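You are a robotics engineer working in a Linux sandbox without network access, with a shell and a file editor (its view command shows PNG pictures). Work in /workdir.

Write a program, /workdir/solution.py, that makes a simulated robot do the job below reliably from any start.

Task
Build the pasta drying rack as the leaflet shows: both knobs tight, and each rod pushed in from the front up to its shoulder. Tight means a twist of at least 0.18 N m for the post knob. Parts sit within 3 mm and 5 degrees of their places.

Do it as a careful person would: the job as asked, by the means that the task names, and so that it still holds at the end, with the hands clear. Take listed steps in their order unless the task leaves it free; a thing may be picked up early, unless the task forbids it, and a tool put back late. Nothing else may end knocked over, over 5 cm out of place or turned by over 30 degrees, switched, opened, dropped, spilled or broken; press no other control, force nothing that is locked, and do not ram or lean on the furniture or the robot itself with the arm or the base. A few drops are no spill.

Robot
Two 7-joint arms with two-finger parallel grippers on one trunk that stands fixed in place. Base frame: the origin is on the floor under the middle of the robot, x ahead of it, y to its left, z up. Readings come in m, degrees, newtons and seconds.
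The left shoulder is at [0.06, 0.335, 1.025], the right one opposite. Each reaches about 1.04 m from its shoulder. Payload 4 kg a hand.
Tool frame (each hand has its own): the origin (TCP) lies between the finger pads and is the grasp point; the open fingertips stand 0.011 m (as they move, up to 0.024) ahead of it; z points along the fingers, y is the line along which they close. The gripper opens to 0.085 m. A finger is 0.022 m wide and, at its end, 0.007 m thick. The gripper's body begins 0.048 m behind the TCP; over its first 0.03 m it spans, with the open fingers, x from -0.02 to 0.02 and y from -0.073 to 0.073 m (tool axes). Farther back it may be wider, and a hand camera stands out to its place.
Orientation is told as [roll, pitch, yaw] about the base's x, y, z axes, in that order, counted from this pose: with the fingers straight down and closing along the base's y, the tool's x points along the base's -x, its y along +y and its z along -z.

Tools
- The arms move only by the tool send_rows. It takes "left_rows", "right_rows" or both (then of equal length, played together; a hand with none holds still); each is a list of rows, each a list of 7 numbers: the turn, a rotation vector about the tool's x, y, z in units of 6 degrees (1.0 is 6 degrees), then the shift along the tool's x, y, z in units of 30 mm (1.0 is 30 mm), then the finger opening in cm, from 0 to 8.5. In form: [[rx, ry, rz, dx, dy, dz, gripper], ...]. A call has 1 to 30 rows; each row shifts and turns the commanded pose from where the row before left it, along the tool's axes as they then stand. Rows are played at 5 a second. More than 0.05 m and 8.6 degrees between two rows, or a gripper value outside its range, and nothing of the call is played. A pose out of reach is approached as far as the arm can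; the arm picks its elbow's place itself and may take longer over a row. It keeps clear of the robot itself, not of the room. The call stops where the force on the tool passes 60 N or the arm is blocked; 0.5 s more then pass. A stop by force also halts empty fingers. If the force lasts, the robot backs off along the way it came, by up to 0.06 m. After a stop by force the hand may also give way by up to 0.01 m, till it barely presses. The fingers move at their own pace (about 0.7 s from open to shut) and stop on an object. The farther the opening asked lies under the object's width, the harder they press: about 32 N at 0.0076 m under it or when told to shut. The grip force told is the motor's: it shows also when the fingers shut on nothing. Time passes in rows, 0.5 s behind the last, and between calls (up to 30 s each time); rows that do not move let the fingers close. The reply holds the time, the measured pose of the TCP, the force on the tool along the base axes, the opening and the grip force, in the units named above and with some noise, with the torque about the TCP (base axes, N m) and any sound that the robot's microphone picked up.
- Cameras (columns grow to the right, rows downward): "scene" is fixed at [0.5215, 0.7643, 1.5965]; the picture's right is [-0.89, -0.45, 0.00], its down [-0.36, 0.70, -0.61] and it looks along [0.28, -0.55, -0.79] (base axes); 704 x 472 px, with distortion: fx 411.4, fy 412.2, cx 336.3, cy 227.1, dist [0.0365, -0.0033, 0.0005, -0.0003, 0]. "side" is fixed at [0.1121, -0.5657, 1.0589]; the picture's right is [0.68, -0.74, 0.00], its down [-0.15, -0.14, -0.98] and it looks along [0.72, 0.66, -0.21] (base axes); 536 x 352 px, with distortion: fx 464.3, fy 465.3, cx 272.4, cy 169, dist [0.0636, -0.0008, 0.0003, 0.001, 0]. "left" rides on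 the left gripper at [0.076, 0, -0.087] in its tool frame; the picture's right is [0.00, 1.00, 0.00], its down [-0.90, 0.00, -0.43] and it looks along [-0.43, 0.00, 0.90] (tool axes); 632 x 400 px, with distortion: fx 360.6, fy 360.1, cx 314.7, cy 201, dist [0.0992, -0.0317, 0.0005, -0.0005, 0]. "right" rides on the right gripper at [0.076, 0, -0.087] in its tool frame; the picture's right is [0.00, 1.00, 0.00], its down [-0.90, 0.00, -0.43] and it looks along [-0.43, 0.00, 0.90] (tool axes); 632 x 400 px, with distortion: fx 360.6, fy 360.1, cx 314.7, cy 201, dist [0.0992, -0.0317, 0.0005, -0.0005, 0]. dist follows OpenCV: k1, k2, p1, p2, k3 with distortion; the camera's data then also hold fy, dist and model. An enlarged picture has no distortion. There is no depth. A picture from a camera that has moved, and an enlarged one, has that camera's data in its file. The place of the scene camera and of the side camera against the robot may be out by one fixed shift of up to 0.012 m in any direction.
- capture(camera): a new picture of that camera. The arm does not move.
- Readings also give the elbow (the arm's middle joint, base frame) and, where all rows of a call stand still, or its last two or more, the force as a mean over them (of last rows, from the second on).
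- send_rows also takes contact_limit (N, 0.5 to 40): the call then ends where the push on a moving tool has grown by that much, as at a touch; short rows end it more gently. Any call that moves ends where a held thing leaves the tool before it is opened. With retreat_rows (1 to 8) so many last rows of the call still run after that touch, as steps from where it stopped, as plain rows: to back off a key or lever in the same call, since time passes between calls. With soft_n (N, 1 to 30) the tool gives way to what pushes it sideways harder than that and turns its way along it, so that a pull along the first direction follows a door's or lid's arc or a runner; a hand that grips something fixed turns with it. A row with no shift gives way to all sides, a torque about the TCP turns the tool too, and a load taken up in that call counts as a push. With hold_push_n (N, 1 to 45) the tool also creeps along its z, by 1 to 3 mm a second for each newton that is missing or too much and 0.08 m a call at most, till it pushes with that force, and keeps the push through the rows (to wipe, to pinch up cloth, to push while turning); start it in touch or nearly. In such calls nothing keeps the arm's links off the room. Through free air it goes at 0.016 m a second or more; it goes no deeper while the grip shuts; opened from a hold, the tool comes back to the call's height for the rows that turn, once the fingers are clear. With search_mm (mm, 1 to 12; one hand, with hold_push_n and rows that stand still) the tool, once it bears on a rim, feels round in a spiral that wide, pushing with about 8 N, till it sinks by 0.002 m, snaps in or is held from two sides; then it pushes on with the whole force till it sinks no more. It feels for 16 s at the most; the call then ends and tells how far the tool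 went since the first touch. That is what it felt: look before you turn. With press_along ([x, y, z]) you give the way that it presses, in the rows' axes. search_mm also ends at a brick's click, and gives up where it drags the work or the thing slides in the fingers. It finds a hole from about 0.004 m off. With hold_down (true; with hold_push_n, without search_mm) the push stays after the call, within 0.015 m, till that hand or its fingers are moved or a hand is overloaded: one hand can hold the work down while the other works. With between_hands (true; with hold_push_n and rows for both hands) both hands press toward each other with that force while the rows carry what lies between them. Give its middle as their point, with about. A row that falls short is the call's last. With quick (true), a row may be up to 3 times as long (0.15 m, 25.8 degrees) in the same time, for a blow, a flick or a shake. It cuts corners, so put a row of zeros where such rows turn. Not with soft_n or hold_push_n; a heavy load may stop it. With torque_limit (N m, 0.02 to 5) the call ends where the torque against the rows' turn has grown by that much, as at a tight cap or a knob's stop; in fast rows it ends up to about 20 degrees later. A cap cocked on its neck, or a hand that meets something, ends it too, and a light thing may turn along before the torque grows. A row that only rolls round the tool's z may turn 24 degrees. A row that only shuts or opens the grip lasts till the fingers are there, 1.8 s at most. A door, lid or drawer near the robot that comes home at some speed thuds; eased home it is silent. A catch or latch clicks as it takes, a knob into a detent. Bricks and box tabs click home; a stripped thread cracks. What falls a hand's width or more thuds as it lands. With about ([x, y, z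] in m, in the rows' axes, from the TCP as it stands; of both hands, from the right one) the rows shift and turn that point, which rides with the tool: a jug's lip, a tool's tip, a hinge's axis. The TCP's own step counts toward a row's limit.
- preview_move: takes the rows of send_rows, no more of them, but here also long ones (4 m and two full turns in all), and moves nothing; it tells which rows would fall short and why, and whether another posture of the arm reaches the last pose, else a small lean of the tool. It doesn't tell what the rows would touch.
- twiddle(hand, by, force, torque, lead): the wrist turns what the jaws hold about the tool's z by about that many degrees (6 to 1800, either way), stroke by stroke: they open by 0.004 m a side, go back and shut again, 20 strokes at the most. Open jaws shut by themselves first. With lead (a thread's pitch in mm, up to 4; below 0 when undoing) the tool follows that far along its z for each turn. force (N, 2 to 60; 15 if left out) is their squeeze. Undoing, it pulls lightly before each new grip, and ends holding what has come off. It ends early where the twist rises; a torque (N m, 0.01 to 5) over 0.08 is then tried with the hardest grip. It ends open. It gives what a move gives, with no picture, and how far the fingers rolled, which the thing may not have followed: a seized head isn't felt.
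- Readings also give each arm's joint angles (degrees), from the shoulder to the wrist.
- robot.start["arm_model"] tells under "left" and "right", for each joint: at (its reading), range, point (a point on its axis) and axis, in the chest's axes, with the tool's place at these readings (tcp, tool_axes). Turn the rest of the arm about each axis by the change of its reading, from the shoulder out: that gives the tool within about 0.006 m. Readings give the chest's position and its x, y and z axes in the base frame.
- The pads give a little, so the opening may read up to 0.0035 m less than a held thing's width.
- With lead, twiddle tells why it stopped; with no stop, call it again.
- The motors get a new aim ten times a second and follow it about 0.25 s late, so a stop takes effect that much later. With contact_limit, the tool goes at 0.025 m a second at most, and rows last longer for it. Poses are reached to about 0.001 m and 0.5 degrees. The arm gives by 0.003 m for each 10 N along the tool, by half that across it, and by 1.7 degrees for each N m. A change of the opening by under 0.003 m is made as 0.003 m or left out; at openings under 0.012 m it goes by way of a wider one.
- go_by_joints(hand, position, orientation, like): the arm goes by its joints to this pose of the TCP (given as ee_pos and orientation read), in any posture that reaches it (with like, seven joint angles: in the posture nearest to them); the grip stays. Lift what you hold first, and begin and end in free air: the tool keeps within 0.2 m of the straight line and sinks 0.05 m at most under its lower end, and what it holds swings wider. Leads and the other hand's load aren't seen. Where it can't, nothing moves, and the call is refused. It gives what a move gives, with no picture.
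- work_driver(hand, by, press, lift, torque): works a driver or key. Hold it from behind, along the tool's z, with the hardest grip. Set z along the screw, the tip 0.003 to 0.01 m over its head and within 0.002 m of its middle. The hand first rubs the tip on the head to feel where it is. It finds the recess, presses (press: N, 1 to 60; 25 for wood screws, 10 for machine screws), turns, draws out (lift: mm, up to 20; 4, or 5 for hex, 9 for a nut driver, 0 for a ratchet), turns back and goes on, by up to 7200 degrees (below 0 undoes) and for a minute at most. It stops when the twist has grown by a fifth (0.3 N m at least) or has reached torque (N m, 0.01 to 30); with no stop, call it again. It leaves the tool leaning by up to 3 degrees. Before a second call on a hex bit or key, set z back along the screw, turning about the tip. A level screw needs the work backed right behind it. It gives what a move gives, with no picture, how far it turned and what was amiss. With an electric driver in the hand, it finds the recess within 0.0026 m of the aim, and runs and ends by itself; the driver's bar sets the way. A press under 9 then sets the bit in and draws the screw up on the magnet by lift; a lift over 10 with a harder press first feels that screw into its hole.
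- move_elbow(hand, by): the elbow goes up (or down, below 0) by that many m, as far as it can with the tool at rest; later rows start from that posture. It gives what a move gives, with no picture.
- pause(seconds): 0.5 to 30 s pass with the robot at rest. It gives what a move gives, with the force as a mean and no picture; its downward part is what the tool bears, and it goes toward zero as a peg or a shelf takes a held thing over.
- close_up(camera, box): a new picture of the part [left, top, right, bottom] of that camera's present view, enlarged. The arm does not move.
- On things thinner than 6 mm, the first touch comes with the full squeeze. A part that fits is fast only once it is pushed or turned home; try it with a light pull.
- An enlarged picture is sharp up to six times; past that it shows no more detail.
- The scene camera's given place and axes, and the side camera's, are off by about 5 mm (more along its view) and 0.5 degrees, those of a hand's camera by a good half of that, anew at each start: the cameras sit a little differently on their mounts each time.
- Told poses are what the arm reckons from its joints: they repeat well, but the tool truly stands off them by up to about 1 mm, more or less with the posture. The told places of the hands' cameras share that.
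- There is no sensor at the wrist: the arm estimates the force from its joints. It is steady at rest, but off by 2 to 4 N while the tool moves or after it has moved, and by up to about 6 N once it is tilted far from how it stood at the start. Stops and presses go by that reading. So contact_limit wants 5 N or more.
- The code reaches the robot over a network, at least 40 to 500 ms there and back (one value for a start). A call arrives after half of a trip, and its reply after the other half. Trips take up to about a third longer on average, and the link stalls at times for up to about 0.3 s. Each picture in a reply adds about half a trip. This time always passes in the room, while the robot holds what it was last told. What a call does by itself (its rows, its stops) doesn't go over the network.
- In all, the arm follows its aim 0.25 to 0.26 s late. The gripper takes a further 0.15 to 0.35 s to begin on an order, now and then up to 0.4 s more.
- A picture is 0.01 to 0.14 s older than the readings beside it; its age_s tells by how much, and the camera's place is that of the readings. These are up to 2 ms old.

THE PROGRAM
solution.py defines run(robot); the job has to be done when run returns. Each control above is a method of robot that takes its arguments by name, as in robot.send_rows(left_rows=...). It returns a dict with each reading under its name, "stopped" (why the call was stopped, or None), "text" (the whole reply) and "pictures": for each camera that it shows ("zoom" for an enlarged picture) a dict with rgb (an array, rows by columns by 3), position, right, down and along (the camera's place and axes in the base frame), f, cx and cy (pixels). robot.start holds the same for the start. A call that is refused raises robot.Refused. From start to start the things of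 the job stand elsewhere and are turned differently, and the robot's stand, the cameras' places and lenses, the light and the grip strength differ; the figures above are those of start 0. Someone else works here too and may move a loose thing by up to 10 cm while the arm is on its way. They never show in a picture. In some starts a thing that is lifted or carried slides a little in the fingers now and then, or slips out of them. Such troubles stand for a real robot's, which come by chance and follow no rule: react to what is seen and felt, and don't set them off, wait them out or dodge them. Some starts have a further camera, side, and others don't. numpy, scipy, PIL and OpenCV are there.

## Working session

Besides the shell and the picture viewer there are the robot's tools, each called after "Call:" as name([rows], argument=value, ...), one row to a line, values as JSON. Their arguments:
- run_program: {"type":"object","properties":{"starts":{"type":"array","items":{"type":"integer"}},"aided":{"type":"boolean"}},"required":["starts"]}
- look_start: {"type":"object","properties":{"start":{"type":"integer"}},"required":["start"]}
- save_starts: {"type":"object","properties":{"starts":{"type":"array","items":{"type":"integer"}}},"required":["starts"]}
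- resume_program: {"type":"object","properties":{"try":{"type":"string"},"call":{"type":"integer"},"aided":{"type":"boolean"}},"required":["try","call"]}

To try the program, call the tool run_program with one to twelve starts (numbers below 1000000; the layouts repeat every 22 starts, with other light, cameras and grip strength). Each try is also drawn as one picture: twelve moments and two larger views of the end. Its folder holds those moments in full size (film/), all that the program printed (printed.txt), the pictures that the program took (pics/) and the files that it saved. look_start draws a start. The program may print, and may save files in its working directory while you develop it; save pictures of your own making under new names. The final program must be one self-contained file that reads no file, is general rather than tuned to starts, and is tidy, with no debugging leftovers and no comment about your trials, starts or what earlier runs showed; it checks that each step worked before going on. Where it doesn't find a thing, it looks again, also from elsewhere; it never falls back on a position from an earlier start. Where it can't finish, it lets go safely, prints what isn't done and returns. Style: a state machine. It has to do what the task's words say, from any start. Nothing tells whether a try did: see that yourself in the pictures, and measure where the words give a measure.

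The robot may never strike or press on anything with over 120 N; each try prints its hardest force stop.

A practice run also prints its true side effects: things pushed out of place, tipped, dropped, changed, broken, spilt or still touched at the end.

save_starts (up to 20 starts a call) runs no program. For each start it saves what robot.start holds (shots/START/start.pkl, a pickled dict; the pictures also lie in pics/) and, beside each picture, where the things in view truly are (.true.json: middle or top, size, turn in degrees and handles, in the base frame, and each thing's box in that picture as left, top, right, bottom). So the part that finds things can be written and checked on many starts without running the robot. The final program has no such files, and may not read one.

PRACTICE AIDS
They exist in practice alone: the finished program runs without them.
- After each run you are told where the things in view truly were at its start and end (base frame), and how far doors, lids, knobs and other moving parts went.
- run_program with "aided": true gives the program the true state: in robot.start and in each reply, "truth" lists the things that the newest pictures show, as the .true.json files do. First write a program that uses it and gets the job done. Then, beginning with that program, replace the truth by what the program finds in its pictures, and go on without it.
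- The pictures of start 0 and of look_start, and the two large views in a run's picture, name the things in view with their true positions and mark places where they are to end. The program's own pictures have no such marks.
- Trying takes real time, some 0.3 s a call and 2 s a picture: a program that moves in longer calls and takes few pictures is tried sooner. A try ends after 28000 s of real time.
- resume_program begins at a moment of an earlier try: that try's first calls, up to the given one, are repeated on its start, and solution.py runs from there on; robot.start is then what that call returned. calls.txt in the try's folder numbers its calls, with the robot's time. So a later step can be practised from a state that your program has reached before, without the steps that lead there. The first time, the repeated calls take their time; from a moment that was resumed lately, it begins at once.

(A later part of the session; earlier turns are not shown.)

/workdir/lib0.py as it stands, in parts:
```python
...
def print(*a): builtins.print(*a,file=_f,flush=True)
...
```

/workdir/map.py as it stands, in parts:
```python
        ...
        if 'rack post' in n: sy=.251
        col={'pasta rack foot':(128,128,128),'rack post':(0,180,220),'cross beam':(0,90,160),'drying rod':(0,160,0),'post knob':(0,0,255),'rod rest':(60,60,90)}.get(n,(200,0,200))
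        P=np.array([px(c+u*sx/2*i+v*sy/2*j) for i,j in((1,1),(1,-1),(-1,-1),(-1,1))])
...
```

```bash
cd /workdir && cut -c1-190 $(ls -d runs/* | tail -1)/log.txt
```

```text
[80.4, 59.0, 90.8, 94.8, -45.9, 39.6, -17.4]
-0.1 0.13 0.15 -0.01 -0.01  ->  0.23 0.14 0.16
0.23 0.38 0.17 -0.12 -0.15  ->  0.15 0.53 0.32
-0.01 0.01 -0.12 -0.38 -0.41  ->  0.02 0.42 0.29
-0.34 -0.11 -0.11 -0.26 -0.26  ->  0.23 0.15 0.15
-0.29 -0.33 -0.32 -0.36 -0.35  ->  -0.04 0.02 0.03
-0.33 -0.01 -0.17 -0.22 -0.21  ->  0.32 0.2 0.04
-0.33 0.03 -0.13 -0.53 -0.52  ->  0.36 0.55 0.39
limit True 0.3
limit True 0.3
limit True 0.4
limit True 0.6
limit True 0.4
limit True 2.1
limit True 0.8
     [([0.658, -0.15, 0.873], -99.0, 0), ([0.658, -0.15, 1.005], -17.0, 0)]
     [([0.657, -0.15, 0.874], -98.0, 0), ([0.657, -0.15, 1.006], 17.0, 0)]
     [([0.658, -0.15, 0.874], -91.0, 0), ([0.658, -0.15, 1.006], 87.0, 0)]
0.16 -0.07 -0.07 -0.08 -0.08  ->  -0.23 0.01 0.01
-0.08 -0.21 -0.22 -0.21 -0.21  ->  -0.13 0.0 -0.01
-0.22 -0.09 -0.09 -0.08 -0.1  ->  0.13 0.01 0.01
-0.1 -0.24 -0.23 -0.42 -0.43  ->  -0.14 0.19 0.2
-0.42 -0.41 -0.41 -0.49 -0.49  ->  0.01 0.08 0.08
-0.5 -0.47 -0.44 -0.44 -0.45  ->  0.03 -0.02 0.01
-0.47 -0.24 -0.26 -0.44 -0.45  ->  0.23 0.21 0.19
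limit False 7.8
limit False 8.2
limit False 7.9
limit True 2.9
limit False 7.5
limit True 1.0
limit True 3.9
     [([0.658, -0.15, 0.874], -99.0, 0), ([0.658, -0.15, 1.005], 1.0, 0)]
4.3 72.0 [-2.3, 17.2, 0.7, 75.8, -0.2, 86.8, 3.3] [0.4997, -0.3499, 1.1006] [0.0, 0.2, -179.7] []
1.0 3.0 [0.1, 17.3, 0.1, 75.8, 0.0, 86.7, -0.1] [0.5001, -0.3293, 1.1002] [0.1, 0.2, 179.9] []
1.9 18.0 [14.1, 20.1, -3.6, 72.0, 1.4, 87.8, -17.6] [0.5001, -0.1997, 1.0993] [0.1, 0.2, 179.9] []
5.1 85.0 [24.9, 20.0, 12.9, 72.3, -4.2, 88.1, -102.4] [0.5002, -0.1993, 1.1003] [-0.2, 0.1, 90.2] []
3.5 60.0 [-11.3, 26.7, -47.2, 70.4, 19.2, 90.9, -122.6] [0.5002, -0.1999, 1.0995] [0.2, 0.1, 89.9] []
9.1 166.0 [-35.1, 26.0, -9.3, 139.7, 27.9, -75.1, -3.1] [0.5995, -0.4498, 1.0999] [11.7, 90.0, -168.1] []
7.8 139.0 [-11.2, 39.8, 2.7, 76.3, -2.0, 63.8, 14.1] [0.6, -0.4498, 0.9004] [0.0, 0.2, -180.0] []
```

```bash
mkdir -p /workdir/src /workdir/dev && cd /workdir && cat > src/a_base.py <<'E'
"""Builds the pasta drying rack as its leaflet shows: posts, beam, knobs, rods.

Things are found in the pictures of the two hand cameras, by colour and outline.
One hand carries a part to its place, the other one watches, and the part goes in
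once the pictures show it in line. The state machine is the class Job at the end.
"""
import heapq
import itertools
from collections import namedtuple

import cv2
import numpy as np
from numpy.linalg import inv, norm
from scipy import ndimage
from scipy.spatial.transform import Rotation

MM = 0.001
X, Y, Z = np.eye(3)


class Trouble(Exception):
    """A step did not go as it should have."""


# ---------------------------------------------------------------- poses (4 x 4 matrices)

def pose(position=(0, 0, 0), axes=np.eye(3)):
    result = np.eye(4)
    result[:3, :3], result[:3, 3] = axes, position
    return result


def turn(axis, degrees, about=(0, 0, 0)):
    axes = Rotation.from_rotvec(np.multiply(axis, degrees), degrees=True).as_matrix()
    return pose(about - axes @ about, axes)


def small_move(six):
    """The pose for a shift and a rotation vector."""
    return pose(six[:3], Rotation.from_rotvec(six[3:]).as_matrix())


def carry(frame, points):
    return np.asarray(points) @ frame[:3, :3].T + frame[:3, 3]


def unit(vectors):
    return vectors / np.maximum(norm(vectors, axis=-1, keepdims=True), 1e-12)


def dot(a, b):
    return np.sum(a * b, axis=-1)


def difference(new, old):
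    """Shift and rotation vector, along the base axes, that lead from one pose to another."""
    return np.r_[new[:3, 3] - old[:3, 3], Rotation.from_matrix(new[:3, :3] @ old[:3, :3].T).as_rotvec()]


def moved(frame, six):
    """The inverse of difference."""
    return pose(frame[:3, 3] + six[:3], Rotation.from_rotvec(six[3:]).as_matrix() @ frame[:3, :3])


def apart(a, b):
    """Distance and angle in degrees between two poses."""
    six = difference(a, b)
    return norm(six[:3]), np.degrees(norm(six[3:]))


def leaning(position, heading, lean):
    """A tool pose, camera on top, whose fingers lean out of the vertical toward a heading."""
    return pose(position) @ turn(Z, heading) @ turn(Y, -lean) @ turn(X, 180)
E
cat > src/c_kin.py <<'E'
# ---------------------------------------------------------------- the shape of an arm

WIDE_OPEN = 85 * MM
CAMERA = pose((76 * MM, 0, -87 * MM)) @ turn(Y, -25.5) @ turn(Z, 90)


def fingertip(opening):
    """How far the fingertips stand ahead of the grasp point."""
    return np.interp(opening / MM, (0, 20, 40, 60, 85), (24, 23.7, 22, 18.5, 11)) * MM


def hand_balls(opening):
    """Balls (x, y, z, radius) in the tool frame that stand for a hand."""
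    half, tip = opening / MM / 2, fingertip(opening) / MM
    finger = [(x, half + y, tip - back, 0) for x in (-11, 0, 11) for back in (0, 9, 19, 28, 38)
              for y in (0, 13 if back else 8)]
    finger += [(0, half + 10, tip - 50, 13), (0, half + 22, tip - 52, 13)]
    finger += [(0, y, z, 20) for y in (14, 42 + half / 3) for z in (-64, -84)] + [(56, 22, -153, 30)]
    trunk = [(0, 0, -108, 38), (0, 0, -140, 40), (-40, 0, -102, 24), (82, 0, -100, 22), (55, 0, -108, 18),
             (0, 0, -180, 40), (0, 0, -220, 40), (0, 0, -260, 44), (0, 0, -310, 56)]
    return np.vstack([finger, np.multiply(finger, (1, -1, 1, 1)), trunk]) * MM


def rotations(axis, radians):
    """Many rotations about the y axis (1) or the z axis (2)."""
    i, j = (axis + 1) % 3, (axis + 2) % 3
    result = np.zeros(np.shape(radians) + (3, 3))
    result[..., axis, axis] = 1
    result[..., i, i] = result[..., j, j] = np.cos(radians)
    result[..., j, i] = np.sin(radians)
    result[..., i, j] = -result[..., j, i]
    return result


class Linkage:
    """An arm taken as a ball shoulder, an elbow and a ball wrist. A posture is seven joint angles."""

    SWIVELS = np.radians(np.arange(-40, 81, 10))

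    def __init__(self, model, chest):
        points = carry(chest, model["point"] + [model["tcp"]])
        self.shoulder = points[1]
        self.lengths = norm(np.diff(points[1::2], axis=0), axis=1)
        self.side = np.sign(self.shoulder[1])
        self.signs = np.array([-self.side, 1, self.side, 1, self.side, 1, self.side])
        self.limits = np.array(model["range"]).T

    def forward(self, postures):
        """Tool poses and elbows for postures."""
        angles = np.radians(np.asarray(postures) * self.signs)
        axes, points = np.eye(3), [self.shoulder]
        for k, length in enumerate(self.lengths):
            axes = axes @ rotations(2, angles[..., 2 * k]) @ rotations(1, angles[..., 2 * k + 1])
            points.append(points[-1] + length * axes[..., 2])
        tools = np.zeros(angles.shape[:-1] + (4, 4))
        tools[..., :3, :3] = axes @ rotations(2, angles[..., 6] + np.pi)
        tools[..., :3, 3], tools[..., 3, 3] = points[-1], 1
        return tools, points[1]

    def postures(self, tools):
        """For each tool pose one posture per elbow swivel and wrist flip; out of reach, the elbow is straight."""
        tools = np.asarray(tools)[..., None, :, :]
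        upper, fore, hand = self.lengths
        wrist = tools[..., :3, 3] - hand * tools[..., :3, 2] - self.shoulder
        span = np.clip(norm(wrist, axis=-1), 0.15, upper + fore - 1e-9)
        bend = np.arccos((span ** 2 - upper ** 2 - fore ** 2) / (2 * upper * fore))
        spread = np.arctan2(fore * np.sin(bend), upper + fore * np.cos(bend))[..., None]
        line = unit(wrist)
        above = unit(Z - line[..., 2:] * line)
        swivel = self.SWIVELS[:, None]
        elbow = np.cos(spread) * line + np.sin(spread) * (
            np.cos(swivel) * above + np.sin(swivel) * self.side * np.cross(above, line))
        a1, a2 = np.arctan2(elbow[..., 1], elbow[..., 0]), np.arccos(elbow[..., 2])
        axes = rotations(2, a1) @ rotations(1, a2)
        a3 = np.arctan2(dot(axes[..., 1], line), dot(axes[..., 0], line))
        a4 = np.broadcast_to(bend, a3.shape)
        rest = np.swapaxes(axes @ rotations(2, a3) @ rotations(1, a4), -1, -2) @ tools[..., :3, :3]
        a6 = np.arccos(np.clip(rest[..., 2, 2], -1, 1))
        flips = [np.stack([a1, a2, a3, a4, np.arctan2(s * rest[..., 1, 2], s * rest[..., 0, 2]), s * a6,
                           np.arctan2(-s * rest[..., 2, 1], s * rest[..., 2, 0])], axis=-1) for s in (1, -1)]
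        return np.degrees(np.concatenate(flips, axis=-2)) * self.signs

    def strain(self, postures):
        """How awkward postures are: about 0 at ease, infinite at a joint's end or at full stretch."""
        room = np.minimum(postures - self.limits[0], self.limits[1] - postures)
        room[..., 3] = np.minimum(room[..., 3], (postures[..., 3] - 12) * 0.8)
        tight = np.sum(np.clip(1 - room / 28, 0, 1) ** 2, axis=-1) * 3
        twisted = np.sum((postures[..., 0::2] / (150, 130, 200, 300)) ** 2, axis=-1)
        straight_wrist = np.clip(1 - np.abs(postures[..., 5]) / 25, 0, 1) * 0.4
        return np.where(room.min(axis=-1) > 6, tight + twisted + straight_wrist, np.inf)

    def follow(self, paths):
        """Postures at the poses of each path, and the strain of following it with one swivel and flip."""
        postures = self.postures(paths)
        leaps = np.abs(np.diff(postures, axis=-3)).max(axis=(-1, -3), initial=0)
        return postures, np.where(leaps < 50, self.strain(postures).max(axis=-2) + (leaps / 70) ** 2, np.inf)

    def balls(self, postures, in_tool):
        """The given balls of the tool frame and those of the links, in the base frame, for each posture."""
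        tools, elbows = self.forward(np.atleast_2d(postures))
        wrists = tools[:, :3, 3] - self.lengths[2] * tools[:, :3, 2]
        links = [elbows + share * (wrists - elbows) for share in (0, 0.2, 0.4, 0.6, 0.8)]
        centres = in_tool[:, :3] @ np.swapaxes(tools[:, :3, :3], 1, 2) + tools[:, None, :3, 3]
        return np.concatenate([centres, np.stack(links, axis=1)], axis=1), np.r_[in_tool[:, 3], 0.07, [0.055] * 4]
E
cat > dev/t_kin.py <<'E'
exec(open('src/a_base.py').read());exec(open('src/c_kin.py').read())
import pickle
s=pickle.load(open('shots/0/start.pkl','rb'))
D=pickle.load(open('runs/013_start8/d.pkl','rb'))
np.set_printoptions(precision=4,suppress=True,linewidth=170)
for h in('left','right'):
    K=Linkage(s['arm_model'][h],pose(s['chest position'],np.array(s['chest axes']).T));print(K.shoulder,K.lengths)
    for L in [s]+[d['last'] for d in D if d['h']==h][-8::2]:
        T=pose(L[h+'_ee_pos'],Rotation.from_euler('xyz',L[h+'_orientation'],degrees=True).as_matrix()@np.diag([-1,1,-1]))
        q=np.array(L[h+'_joint angles']);F,e=K.forward(q)
        P=K.postures(T);i=np.abs(P-q).sum(1).argmin()
        print(np.round(apart(F,T),3),e-L[h+'_elbow'],(P[i]-q).round(),np.round(apart(K.forward(P[i])[0],T),4),K.strain(q))
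d=D[-1];p=d['pic'];L=d['last'];h='right'
T=pose(L[h+'_ee_pos'],Rotation.from_euler('xyz',L[h+'_orientation'],degrees=True).as_matrix()@np.diag([-1,1,-1]))
print({k:v for k,v in p.items() if k!='rgb'});print(inv(T)@pose(p['position'],np.array([p['right'],p['down'],p['along']]).T));print(CAMERA)
E
python3 dev/t_kin.py
```

```text
[0.0595 0.3353 1.0248] [0.4208 0.3144 0.3095]
[0.009 0.067] [ 0.0038 -0.0008 -0.0013] [-0. -1. -1.  1. -0.  0. -1.] [0. 0.] 0.34083962436434123
[0.016 0.139] [-0.01   -0.0015  0.0059] [ -8. -11. -38.  -2.  27. -18. 351.] [0. 0.] inf
[0.016 0.019] [-0.0097 -0.0024  0.0051] [ -8. -13. -39.  -2.  28. -19. 350.] [0. 0.] inf
[0.016 0.024] [-0.0106  0.0039  0.0049] [ -6.  -4. -20.  -3.  16.  -3. -10.] [0. 0.] 0.5476896127547666
[0.016 0.06 ] [-0.0104  0.0053  0.0024] [ 0.  3.  2. -2. -3.  1.  1.] [0. 0.] 0.3673300486522025
[ 0.0577 -0.335   1.0248] [0.4208 0.3144 0.3095]
[0.012 0.039] [ 0.0059  0.001  -0.0032] [-3.  1. -7.  1.  3.  2. -4.] [0. 0.] 0.5043629677843524
[0.007 0.063] [ 0.001   0.0003 -0.0014] [-4.  1. -8.  0.  6. -0. -5.] [0. 0.] 0.07102210190664038
[0.012 0.098] [-0.0084 -0.0027  0.0021] [ 5.  3.  8. -2. -7.  2.  5.] [0. 0.] 0.1614907942143327
[0.018 0.14 ] [-0.0134 -0.0061  0.0053] [ -6.  -4. -14.  -3.  12.  -3. -10.] [0. 0.] 0.575279335963182
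[0.018 0.11 ] [-0.0126 -0.0064  0.003 ] [-2.  2. -2. -3. -0.  0. -1.] [0. 0.] 0.47656962804076264
{'position': array([ 0.6428, -0.4015,  1.2323]), 'right': array([-0.0017, -1.    , -0.0019]), 'down': array([-0.9969,  0.0019, -0.0782]), 'along': array([ 0.0782,  0.0018, -0.9969]), 'f': 360.6, 'cx': 314.7, 'cy': 201.0, 'fy': 360.1, 'dist': array([ 0.0992, -0.0317,  0.0005, -0.0005,  0.    ]), 'model': 'radial', 'age_s': 0.026}
[[-0.0009 -0.9032 -0.4292  0.0763]
 [ 1.     -0.0017  0.0012  0.0021]
 [-0.0018 -0.4291  0.9032 -0.0871]
 [ 0.      0.      0.      1.    ]]
[[ 0.     -0.9026 -0.4305  0.076 ]
 [ 1.      0.      0.      0.    ]
 [ 0.     -0.4305  0.9026 -0.087 ]
 [ 0.      0.      0.      1.    ]]
```

```bash
cd /workdir && cat > src/b_shapes.py <<'E'
# ---------------------------------------------------------------- the parts (sizes in mm)

class Solid:
    """A convex piece of a part: a cross-section drawn along z, scaled at each level."""

    def __init__(self, colour, section, levels, centre=(0, 0), bevel=0.0):
        rings = np.array([np.c_[section * scale + centre, np.full(len(section), z)] for z, scale in levels]) * MM
        following = np.roll(rings, -1, axis=1)
        sides = unit(np.cross(following[:-1] - rings[:-1], rings[1:] - rings[:-1]))
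        cap = np.broadcast_to(Z, sides[:1].shape)
        faces = np.concatenate([-cap, sides, cap])
        edges = np.concatenate([np.stack(group, axis=2).reshape(-1, 4, 3) for group in (
            (rings, following, faces[:-1], faces[1:]), (rings[:-1], rings[1:], sides, np.roll(sides, 1, axis=1)))])
        counts = np.ceil(norm(edges[:, 1] - edges[:, 0], axis=1) / (4 * MM)).astype(int)
        shares = np.concatenate([(np.arange(n) + 0.5) / n for n in counts])[:, None]
        edges = np.repeat(edges, counts, axis=0)
        self.colour, self.bevel, self.corners = colour, bevel * MM, rings.reshape(-1, 3)
        self.edge_points = edges[:, 0] + shares * (edges[:, 1] - edges[:, 0])
        self.edge_ways, self.edge_faces = unit(edges[:, 1] - edges[:, 0]), edges[:, 2:]
        self.normals = np.vstack([sides.reshape(-1, 3), Z, -Z])
        self.offsets = (self.normals @ self.corners.T).max(axis=1)
        self.half = np.ptp(self.corners, axis=0) / 2
        self.middle = self.corners.min(axis=0) + self.half
        self.roundness = self.half[0] if len(section) > 4 else 0.0

    def outline(self, eye):
        """Points of the outline seen from eye, with its direction and its outward normal there."""
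        sight = self.edge_points - eye
        on = np.prod(dot(self.edge_faces, sight[:, None]), axis=1) < 0
        corner = self.edge_faces[on].sum(axis=1)
        outward = unit(np.cross(self.edge_ways[on], sight[on]))
        outward *= np.sign(dot(outward, corner))[:, None]
        return self.edge_points[on] + self.bevel * (outward - corner), self.edge_ways[on], outward

    def entry(self, eye, points):
        """Where the rays from eye enter the solid, as a share of the way to the points; infinite for a miss."""
        result = np.full(len(points), np.inf)
        rays = points - eye
        close = norm(np.cross(unit(rays), self.middle - eye), axis=1) < norm(self.half)
        rates = rays[close] @ self.normals.T + 1e-12
        shares = (self.offsets - self.normals @ eye) / rates
        first, last = np.where(rates < 0, shares, 0).max(axis=1), np.where(rates > 0, shares, np.inf).min(axis=1)
        result[close] = np.where(first < last, first, np.inf)
        return result


class Hole:
    """The rim of a round or square hole in a face."""

    colour = "hole"

    def __init__(self, middle, face, size, square=False):
        across = np.roll(face, 1)
        angles = (np.arange(16) // 4 * 4 if square else np.arange(16))[:, None] * np.pi / 8
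        self.face = face
        self.outward = np.cos(angles) * across + np.sin(angles) * np.cross(face, across)
        self.ways = np.cross(face, self.outward)
        along = (np.arange(16) % 4 - 1.5)[:, None] * 0.4 * square
        self.points = (middle + size / 2 * (self.outward + along * self.ways)) * MM

    def outline(self, eye):
        on = unit(eye - self.points) @ self.face > 0.4
        return self.points[on], self.ways[on], self.outward[on]


def block(colour, x, y, low, high, **more):
    return Solid(colour, np.array([(x, y), (-x, y), (-x, -y), (x, -y)]) / 2, [(low, 1), (high, 1)], **more)


def turned(colour, *levels):
    """A round solid from pairs of z and diameter."""
    angles = np.arange(24) * np.pi / 12
    return Solid(colour, np.c_[np.cos(angles), np.sin(angles)] / 2, levels)


Grasp = namedtuple("Grasp", "tool width opening cost")      # tool: the tool's pose in the part's frame


def grasp_across(width, gape, at, slant, bite, cost=0.0, spin=0, flipped=False):
    """A grasp across a part's z axis. The fingers slant toward +z and reach bite beyond the axis."""
    depth = fingertip(width * MM) - (bite - 11 * abs(np.sin(np.radians(slant)))) / np.cos(np.radians(slant)) * MM
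    tool = turn(Z, spin) @ pose(at * MM * Z) @ turn(Y, slant - 90) @ pose(-depth * Z) @ turn(Z, 180 * flipped)
    return Grasp(tool, width * MM, (width + gape) * MM, cost)


class Shape:
    """A kind of part. Its stances are the poses in which it can lie on a level top."""

    def __init__(self, name, count, solids, stances, symmetries, holes=(), grasps=()):
        self.name, self.count, self.solids, self.holes, self.grasps = name, count, solids, list(holes), grasps
        self.symmetries = np.array(symmetries)
        self.corners = np.vstack([solid.corners for solid in solids])
        self.middle = (self.corners.min(axis=0) + self.corners.max(axis=0)) / 2
        self.stances = []
        for stance in stances:
            stance = stance @ pose(-self.middle)
            self.stances.append(pose(-carry(stance, self.corners)[:, 2].min() * Z) @ stance)
        self.balls = np.array([np.r_[solid.middle + share * (solid.half[2] - solid.half[0] / 2) * Z, solid.half[0]]
                               for solid in solids for share in np.linspace(-1, 1, int(solid.half[2] / 0.01) + 2)])


def spins(count):
    return [turn(Z, 360 * k / count) for k in range(count)]


UPRIGHT = np.eye(4)
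LYING = turn(Y, 90) @ turn(Z, 180)
POST_SPOTS = (140, -140)
ROD_SPOTS = (100, 60, 20, -20, -60, -100)
TENON, POST_HEIGHT, STUD, BEAM_HEIGHT, BEAM_WIDTH, KNOB_HEAD, ROD_THIN, ROD_THICK = 22, 190, 39, 28, 30, 26, 138, 100
THREAD_LEAD = 1.25 * MM

FOOT = Shape("foot", 1, [block("marble", 120, 340, -30, 0)], [UPRIGHT], spins(2),
             holes=[Hole(y * Y, Z, 17, square=True) for y in POST_SPOTS])
REST = Shape("rod rest", 1,
             [block("walnut", 140, 210, 0, 10)] + [block("walnut", 12, 210, 10, 25, centre=(x, 0)) for x in (60, -60)],
             [UPRIGHT], spins(2))
POST = Shape("post", 2,
             [block("beech", 24, 24, 0, POST_HEIGHT, bevel=1), block("beech", 16, 16, -TENON, 0),
              turned("steel", (POST_HEIGHT, 8), (POST_HEIGHT + STUD, 8))],
             [LYING], spins(4),
             grasps=[grasp_across(24, gape, at, slant, 9, abs(at - 105) / 100 + abs(slant + 20) / 50 + 4 / gape)
                     for gape in (16, 8) for at in (75, 105, 135) for slant in (-35, -20, -10, 0, 25)])
BEAM = Shape("beam", 1, [block("oak", BEAM_HEIGHT, BEAM_WIDTH, -160, 160, bevel=1)],
             [LYING, LYING @ turn(Z, 90)], [UPRIGHT] + [turn(axis, 180) for axis in (X, Y, Z)],
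             holes=[Hole(s * BEAM_HEIGHT / 2 * X + z * Z, s * X, 9.4) for s in (1, -1) for z in POST_SPOTS]
             + [Hole(s * BEAM_WIDTH / 2 * Y + z * Z, s * Y, 10.4) for s in (1, -1) for z in ROD_SPOTS],
             grasps=[grasp_across(width, 16, at, slant, 11, abs(at) / 50 + abs(slant) / 100, spin)
                     for width, spin in ((BEAM_WIDTH, 0), (BEAM_HEIGHT, 90))
                     for at in (0, -40, 40) for slant in (-45, -25, 0, 25, 45)])
KNOB = Shape("knob", 2, [turned("red", (16, 24), (21, 30), (31, 30), (35, 22)), turned("red", (0, 24), (16, 24))],
             [UPRIGHT, LYING, turn(X, 180)], spins(24),
             grasps=[grasp_across(29.3, gape, KNOB_HEAD, slant, bite, abs(slant + 35) / 50 + 4 / gape + 8 / bite)
                     for gape in (18, 9) for slant in (-60, -45, -35, -27, 0, 45) for bite in (19, 12)])
ROD = Shape("rod", 6,
            [turned("beech", (0, 10), (ROD_THIN - 8, 10), (ROD_THIN, 6)), turned("beech", (-75, 14), (0, 14)),
             turned("green", (-ROD_THICK, 14), (-75, 14))],
            [LYING], spins(24),
            grasps=[grasp_across(14, gape, at, slant, bite, abs(at + 22) / 80 + abs(slant - 15) / 60 + 3 / gape
                                 + 4 / bite + flipped / 4, flipped=flipped)
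                    for gape in (13, 7) for at in (-22, -75) for slant in (-20, 0, 20, 40) for bite in (10, 5)
                    for flipped in (False, True)])
SHAPES = (FOOT, REST, BEAM, POST, KNOB, ROD)


class Part:
    """One thing of the job, and where it is believed to be."""

    def __init__(self, shape, frame):
        self.shape, self.pose = shape, frame
        self.fitted = False

    @property
    def middle(self):
        return carry(self.pose, self.shape.middle)

    def like(self, other):
        """Of the poses that look the same as the present one, that nearest to another pose."""
        return min(self.pose @ self.shape.symmetries, key=lambda frame: norm(frame - other))

    def distance(self, points):
        """How far points are from the part; 0 or less inside it."""
        local = carry(inv(self.pose), points)
        result = np.inf
        for solid in self.shape.solids:
            beyond = np.abs(local - solid.middle) - solid.half
            sideways = norm(np.maximum(beyond[..., :2] + solid.roundness, 0), axis=-1) - solid.roundness
            result = np.minimum(result, np.hypot(np.maximum(sideways, 0), np.maximum(beyond[..., 2], 0)))
        return result
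E
cat > dev/collect.py <<'E'
import pickle
def run(robot):
    s=robot.start;D=[];f=open('log.txt','w');last=dict(s)
    for h in('left','right'):
        K=Linkage(s['arm_model'][h],pose(s['chest position'],np.array(s['chest axes']).T));sd=K.side
        def go(T):
            nonlocal last
            P=K.postures(T);q0=np.array(last[h+'_joint angles']);c=K.strain(P)+np.abs(P-q0).max(1)/150;q=P[c.argmin()]
            try:
                r=robot.go_by_joints(hand=h,position=T[:3,3].tolist(),orientation=Rotation.from_matrix(T[:3,:3]@np.diag([-1,1,-1])).as_euler('xyz',degrees=True).tolist(),like=q.tolist())
                print(h,round(c.min(),2),round(r['time_s']-last['time_s'],1),q.round(),(np.array(r[h+'_joint angles'])-q).round(),r['stopped'],file=f);last=r
            except robot.Refused as e: print('refused',e,q,file=f)
        def snap(tag):
            r=robot.capture(camera=h);D.append(dict(tag=tag,h=h,pic=r['pictures'][h],last={k:v for k,v in last.items() if k not in('pictures','truth','text','arm_model')}))
        for x,y,hd,t in ((0.5,0.17,-25,20),(0.72,0.17,-10,38),(0.72,0.5,10,35),(0.5,0.5,0,25)):
            go(leaning((x,sd*y+0.03,1.12),sd*hd,t));snap('survey')
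        for az,el in((-75,45),(-35,30),(15,55)):
            T=leaning((0,0,0),sd*az,90-el+25.5);c=(T@CAMERA);T=pose(np.array([0.75,0.08,0.77])-0.33*c[:3,2]-c[:3,3])@T
            go(T);snap('cal')
        go(leaning((0.4,sd*0.55,1.1),sd*20,20))
    pickle.dump(D,open('d.pkl','wb'))
E
cat src/a_base.py src/c_kin.py dev/collect.py > solution.py; python3 - <<'E'
exec(open('/workdir/src/a_base.py').read());exec(open('/workdir/src/c_kin.py').read());exec(open('/workdir/src/b_shapes.py').read())
print(leaning((0,0,0),0,30).round(2)); print(LYING.round(2)); print(grasp_across(24,16,100,-20,9).tool.round(3))
E
```

```text
[[ 0.87 -0.    0.5   0.  ]
 [ 0.   -1.   -0.    0.  ]
 [ 0.5   0.   -0.87  0.  ]
 [ 0.    0.    0.    1.  ]]
[[-0. -0.  1.  0.]
 [ 0. -1.  0.  0.]
 [ 1.  0.  0.  0.]
 [ 0.  0.  0.  1.]]
[[-0.342  0.    -0.94   0.017]
 [ 0.     1.     0.     0.   ]
 [ 0.94   0.    -0.342  0.106]
 [ 0.     0.     0.     1.   ]]
```

Call:
run_program(starts=[0,3,4,5,15,20])

```text
start 0: the program ran to its end; ended at 96 s after 30 calls; force stops 0; side effects: none; picture: runs/019_start0/film.png
truly, at the start (base frame, m): pasta rack foot middle [0.902, 0.139, 0.755], turned -82.0 degrees; rack post middle [0.719, 0.459, 0.752], turned -94.0 degrees; rack post middle [0.75, 0.552, 0.752], turned -72.0 degrees; cross beam middle [0.753, 0.372, 0.754], turned -175.0 degrees; drying rod middle [0.686, -0.034, 0.747], turned 97.0 degrees; drying rod middle [0.724, -0.163, 0.764], turned -72.0 degrees; drying rod middle [0.735, -0.197, 0.764], turned -72.0 degrees; drying rod middle [0.746, -0.232, 0.764], turned -72.0 degrees; drying rod middle [0.757, -0.266, 0.764], turned -72.0 degrees; drying rod middle [0.768, -0.3, 0.764], turned -72.0 degrees; post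 knob middle [0.704, 0.153, 0.757], turned -125.0 degrees; post knob middle [0.75, 0.277, 0.757], turned -91.0 degrees; rod rest middle [0.735, -0.215, 0.752], turned -72.0 degrees
truly, at the end (base frame, m): pasta rack foot middle [0.902, 0.139, 0.755], turned -82.0 degrees; rack post middle [0.719, 0.459, 0.752], turned -94.0 degrees; rack post middle [0.75, 0.552, 0.752], turned -72.0 degrees; cross beam middle [0.758, 0.347, 0.754], turned -163.0 degrees; drying rod middle [0.686, -0.034, 0.747], turned 97.0 degrees; drying rod middle [0.724, -0.163, 0.764], turned -72.0 degrees; drying rod middle [0.735, -0.197, 0.764], turned -72.0 degrees; drying rod middle [0.746, -0.232, 0.764], turned -72.0 degrees; drying rod middle [0.757, -0.266, 0.764], turned -72.0 degrees; drying rod middle [0.768, -0.3, 0.764], turned -72.0 degrees; post knob middle [0.704, 0.153, 0.757], turned -125.0 degrees; post knob middle [0.75, 0.277, 0.757], turned -91.0 degrees

start 3: the program ran to its end; ended at 84 s after 30 calls; force stops 0; side effects: none; picture: runs/019_start3/film.png
truly, at the start (base frame, m): pasta rack foot middle [0.761, 0.127, 0.755], turned 96.0 degrees; rack post middle [0.65, 0.389, 0.752], turned -90.0 degrees; rack post middle [0.726, 0.505, 0.752], turned -119.0 degrees; cross beam middle [0.665, 0.335, 0.754], turned 0.0 degrees; drying rod middle [0.512, -0.085, 0.748], turned 56.0 degrees; drying rod middle [0.624, -0.187, 0.764], turned -71.0 degrees; drying rod middle [0.636, -0.221, 0.764], turned -71.0 degrees; drying rod middle [0.647, -0.255, 0.764], turned -71.0 degrees; drying rod middle [0.659, -0.289, 0.764], turned -71.0 degrees; drying rod middle [0.671, -0.323, 0.764], turned -71.0 degrees; post knob middle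 [0.583, 0.194, 0.757], turned -147.0 degrees; post knob middle [0.605, 0.071, 0.757], turned -163.0 degrees; rod rest middle [0.636, -0.239, 0.752], turned -71.0 degrees
truly, at the end (base frame, m): pasta rack foot middle [0.761, 0.127, 0.755], turned 96.0 degrees; rack post middle [0.65, 0.389, 0.752], turned -90.0 degrees; rack post middle [0.726, 0.505, 0.752], turned -119.0 degrees; cross beam middle [0.665, 0.335, 0.754], turned 0.0 degrees; drying rod middle [0.512, -0.085, 0.748], turned 56.0 degrees; drying rod middle [0.624, -0.187, 0.764], turned -71.0 degrees; drying rod middle [0.636, -0.221, 0.764], turned -71.0 degrees; drying rod middle [0.647, -0.255, 0.764], turned -71.0 degrees; drying rod middle [0.659, -0.289, 0.764], turned -71.0 degrees; drying rod middle [0.671, -0.323, 0.764], turned -71.0 degrees; post knob middle [0.583, 0.194, 0.757], turned -147.0 degrees; post knob middle [0.605, 0.071, 0.757], turned -163.0 degrees

start 4: the program ran to its end; ended at 89 s after 30 calls; force stops 0; side effects: none; picture: runs/019_start4/film.png
truly, at the start (base frame, m): pasta rack foot middle [0.662, 0.013, 0.755], turned 17.0 degrees; rack post middle [0.606, 0.414, 0.752], turned -90.0 degrees; rack post middle [0.621, 0.499, 0.752], turned -91.0 degrees; cross beam middle [0.626, 0.339, 0.754], turned 6.0 degrees; drying rod middle [0.629, -0.129, 0.764], turned -91.0 degrees; drying rod middle [0.628, -0.165, 0.764], turned -91.0 degrees; drying rod middle [0.627, -0.201, 0.764], turned -91.0 degrees; drying rod middle [0.627, -0.237, 0.764], turned -91.0 degrees; drying rod middle [0.626, -0.273, 0.764], turned -91.0 degrees; drying rod middle [0.621, -0.377, 0.747], turned 74.0 degrees; post knob middle [0.492, 0.206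, 0.757], turned -167.0 degrees; post knob middle [0.713, 0.27, 0.757], turned -147.0 degrees; rod rest middle [0.622, -0.218, 0.752], turned -91.0 degrees
truly, at the end (base frame, m): pasta rack foot middle [0.662, 0.013, 0.755], turned 17.0 degrees; rack post middle [0.606, 0.414, 0.752], turned -90.0 degrees; rack post middle [0.621, 0.499, 0.752], turned -91.0 degrees; cross beam middle [0.634, 0.308, 0.754], turned 15.0 degrees; drying rod middle [0.629, -0.129, 0.764], turned -91.0 degrees; drying rod middle [0.628, -0.165, 0.764], turned -91.0 degrees; drying rod middle [0.627, -0.201, 0.764], turned -91.0 degrees; drying rod middle [0.627, -0.237, 0.764], turned -91.0 degrees; drying rod middle [0.626, -0.273, 0.764], turned -91.0 degrees; drying rod middle [0.621, -0.377, 0.747], turned 74.0 degrees; post knob middle [0.492, 0.206, 0.757], turned -167.0 degrees; post knob middle [0.713, 0.27, 0.757], turned -147.0 degrees

start 5: the program ran to its end; ended at 85 s after 30 calls; force stops 0; side effects: none; picture: runs/019_start5/film.png
truly, at the start (base frame, m): pasta rack foot middle [0.704, 0.107, 0.755], turned 0.0 degrees; rack post middle [0.761, 0.45, 0.752], turned -81.0 degrees; rack post middle [0.651, 0.555, 0.752], turned -83.0 degrees; cross beam middle [0.642, 0.381, 0.754], turned -180.0 degrees; drying rod middle [0.665, -0.051, 0.747], turned -91.0 degrees; drying rod middle [0.741, -0.171, 0.764], turned -110.0 degrees; drying rod middle [0.729, -0.205, 0.764], turned -110.0 degrees; drying rod middle [0.717, -0.238, 0.764], turned -110.0 degrees; drying rod middle [0.705, -0.272, 0.764], turned -110.0 degrees; drying rod middle [0.692, -0.306, 0.764], turned -110.0 degrees; post knob middle [0.609, 0.311, 0.757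], turned -35.0 degrees; post knob middle [0.589, 0.201, 0.757], turned -87.0 degrees; rod rest middle [0.719, -0.219, 0.752], turned -110.0 degrees
truly, at the end (base frame, m): pasta rack foot middle [0.704, 0.107, 0.755], turned 0.0 degrees; rack post middle [0.761, 0.45, 0.752], turned -81.0 degrees; rack post middle [0.651, 0.555, 0.752], turned -83.0 degrees; cross beam middle [0.642, 0.381, 0.754], turned -180.0 degrees; drying rod middle [0.665, -0.051, 0.747], turned -91.0 degrees; drying rod middle [0.741, -0.171, 0.764], turned -110.0 degrees; drying rod middle [0.729, -0.205, 0.764], turned -110.0 degrees; drying rod middle [0.717, -0.238, 0.764], turned -110.0 degrees; drying rod middle [0.705, -0.272, 0.764], turned -110.0 degrees; drying rod middle [0.692, -0.306, 0.764], turned -110.0 degrees; post knob middle [0.609, 0.311, 0.757], turned -35.0 degrees; post knob middle [0.589, 0.201, 0.757], turned -87.0 degrees

start 15: the program ran to its end; ended at 88 s after 30 calls; force stops 0; side effects: none; picture: runs/019_start15/film.png
truly, at the start (base frame, m): pasta rack foot middle [0.753, 0.115, 0.755], turned 72.0 degrees; rack post middle [0.694, 0.414, 0.752], turned -87.0 degrees; rack post middle [0.69, 0.481, 0.752], turned -90.0 degrees; cross beam middle [0.498, 0.149, 0.754], turned 90.0 degrees; drying rod middle [0.619, -0.103, 0.747], turned 85.0 degrees; drying rod middle [0.641, -0.171, 0.764], turned -90.0 degrees; drying rod middle [0.665, -0.208, 0.764], turned -90.0 degrees; drying rod middle [0.665, -0.244, 0.764], turned -90.0 degrees; drying rod middle [0.665, -0.28, 0.764], turned -90.0 degrees; drying rod middle [0.674, -0.367, 0.747], turned -81.0 degrees; post knob middle [0.603, 0.253, 0.757], turned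 100.0 degrees; post knob middle [0.562, 0.128, 0.757], turned -42.0 degrees; rod rest middle [0.66, -0.225, 0.752], turned -90.0 degrees
truly, at the end (base frame, m): pasta rack foot middle [0.753, 0.115, 0.755], turned 72.0 degrees; rack post middle [0.694, 0.414, 0.752], turned -87.0 degrees; rack post middle [0.69, 0.481, 0.752], turned -90.0 degrees; cross beam middle [0.498, 0.149, 0.754], turned 90.0 degrees; drying rod middle [0.619, -0.103, 0.747], turned 85.0 degrees; drying rod middle [0.641, -0.171, 0.764], turned -90.0 degrees; drying rod middle [0.665, -0.208, 0.764], turned -90.0 degrees; drying rod middle [0.665, -0.244, 0.764], turned -90.0 degrees; drying rod middle [0.665, -0.28, 0.764], turned -90.0 degrees; drying rod middle [0.674, -0.367, 0.747], turned -81.0 degrees; post knob middle [0.603, 0.253, 0.757], turned 100.0 degrees; post knob middle [0.562, 0.128, 0.757], turned -42.0 degrees

start 20: the program ran to its end; ended at 84 s after 30 calls; force stops 0; side effects: none; picture: runs/019_start20/film.png
truly, at the start (base frame, m): pasta rack foot middle [0.72, 0.004, 0.755], turned 179.0 degrees; rack post middle [0.665, 0.357, 0.752], turned -87.0 degrees; rack post middle [0.753, 0.46, 0.752], turned -99.0 degrees; cross beam middle [0.663, 0.302, 0.754], turned 0.0 degrees; drying rod middle [0.664, -0.193, 0.764], turned -78.0 degrees; drying rod middle [0.671, -0.228, 0.764], turned -78.0 degrees; drying rod middle [0.678, -0.263, 0.764], turned -78.0 degrees; drying rod middle [0.685, -0.298, 0.764], turned -78.0 degrees; drying rod middle [0.692, -0.334, 0.764], turned -78.0 degrees; drying rod middle [0.7, -0.369, 0.764], turned -78.0 degrees; post knob middle [0.594, 0.225, 0.757], turned 38.0 degrees; post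 knob middle [0.559, 0.131, 0.757], turned -109.0 degrees; rod rest middle [0.677, -0.281, 0.752], turned -79.0 degrees
truly, at the end (base frame, m): pasta rack foot middle [0.72, 0.004, 0.755], turned 179.0 degrees; rack post middle [0.665, 0.357, 0.752], turned -87.0 degrees; rack post middle [0.753, 0.46, 0.752], turned -99.0 degrees; cross beam middle [0.663, 0.302, 0.754], turned 0.0 degrees; drying rod middle [0.664, -0.193, 0.764], turned -78.0 degrees; drying rod middle [0.671, -0.228, 0.764], turned -78.0 degrees; drying rod middle [0.678, -0.263, 0.764], turned -78.0 degrees; drying rod middle [0.685, -0.298, 0.764], turned -78.0 degrees; drying rod middle [0.692, -0.334, 0.764], turned -78.0 degrees; drying rod middle [0.7, -0.369, 0.764], turned -78.0 degrees; post knob middle [0.594, 0.225, 0.757], turned 38.0 degrees; post knob middle [0.559, 0.131, 0.757], turned -109.0 degrees
```

```bash
cd /workdir; cut -c1-190 $(ls -d runs/* | tail -1)/log.txt
```

```text
left 0.93 7.6 [15.  6. -0. 90. -4. 64. 11.] [-6. -0. -6.  0.  1. -0.  0.] None
left 0.14 2.2 [12. 24.  0. 74.  2. 44. -3.] [-0. -0.  1.  1. -1. -0.  1.] None
left 0.17 2.1 [ -9.  29.  17.  66. -19.  53.  19.] [-1. -0. -1. -0.  0.  0.  1.] None
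left 0.23 2.3 [-32.   7.  -0.  90. -15.  62.  37.] [ 1.  0.  2. -0. -1.  0.  2.] None
left 0.87 4.6 [-42.  73. -53.  71. -25.  55. 109.] [ 0.  1.  0. -2.  1.  1. -0.] None
left 2.01 8.0 [-31.  76. -27. 133.  48. -80.  37.] [-1.  1.  0. -1.  2.  1. -0.] None
left 1.15 7.2 [ 26.  49. -41. 103. -77. -79.  45.] [-1.  2. -2. -0.  1. -2.  0.] None
left 1.76 8.6 [ 51.  13. 103. 101. -25.  66.  37.] [ 5. -0.  9.  2. -1.  1.  4.] None
right 0.98 8.0 [24.  9.  0. 87. -1. 65.  2.] [-2. -0. -1.  0. -0. -0.  1.] None
right 0.14 2.0 [ 19.  27.  -0.  70.   8.  46. -12.] [-1. -0. -0.  0. -0.  0.  1.] None
right 0.18 2.9 [ -1.  27.  18.  69. -15.  51.  11.] [-1. -1. -1.  0. -0.  0.  1.] None
right 0.2 2.9 [-23.   4.   0.  94. -11.  59.  27.] [ 2.  0.  4. -0. -1.  0.  2.] None
right 0.89 4.7 [-33.  76. -63.  79. -19.  34. 102.] [ 1.  1.  1. -2.  1.  1.  0.] None
right 1.51 7.2 [ -5.  78. -36. 129.  22. -91.  42.] [-2.  2. -1. -0.  1.  1.  1.] None
right 1.06 6.2 [ 40.  62. -46.  72. -77. -89.  61.] [ 1.  0.  2.  0. -1.  1. -1.] None
right 1.8 8.8 [ 51.  13. 103. 101. -25.  66.  37.] [ 6. -0.  8.  1.  0.  1.  3.] None
```

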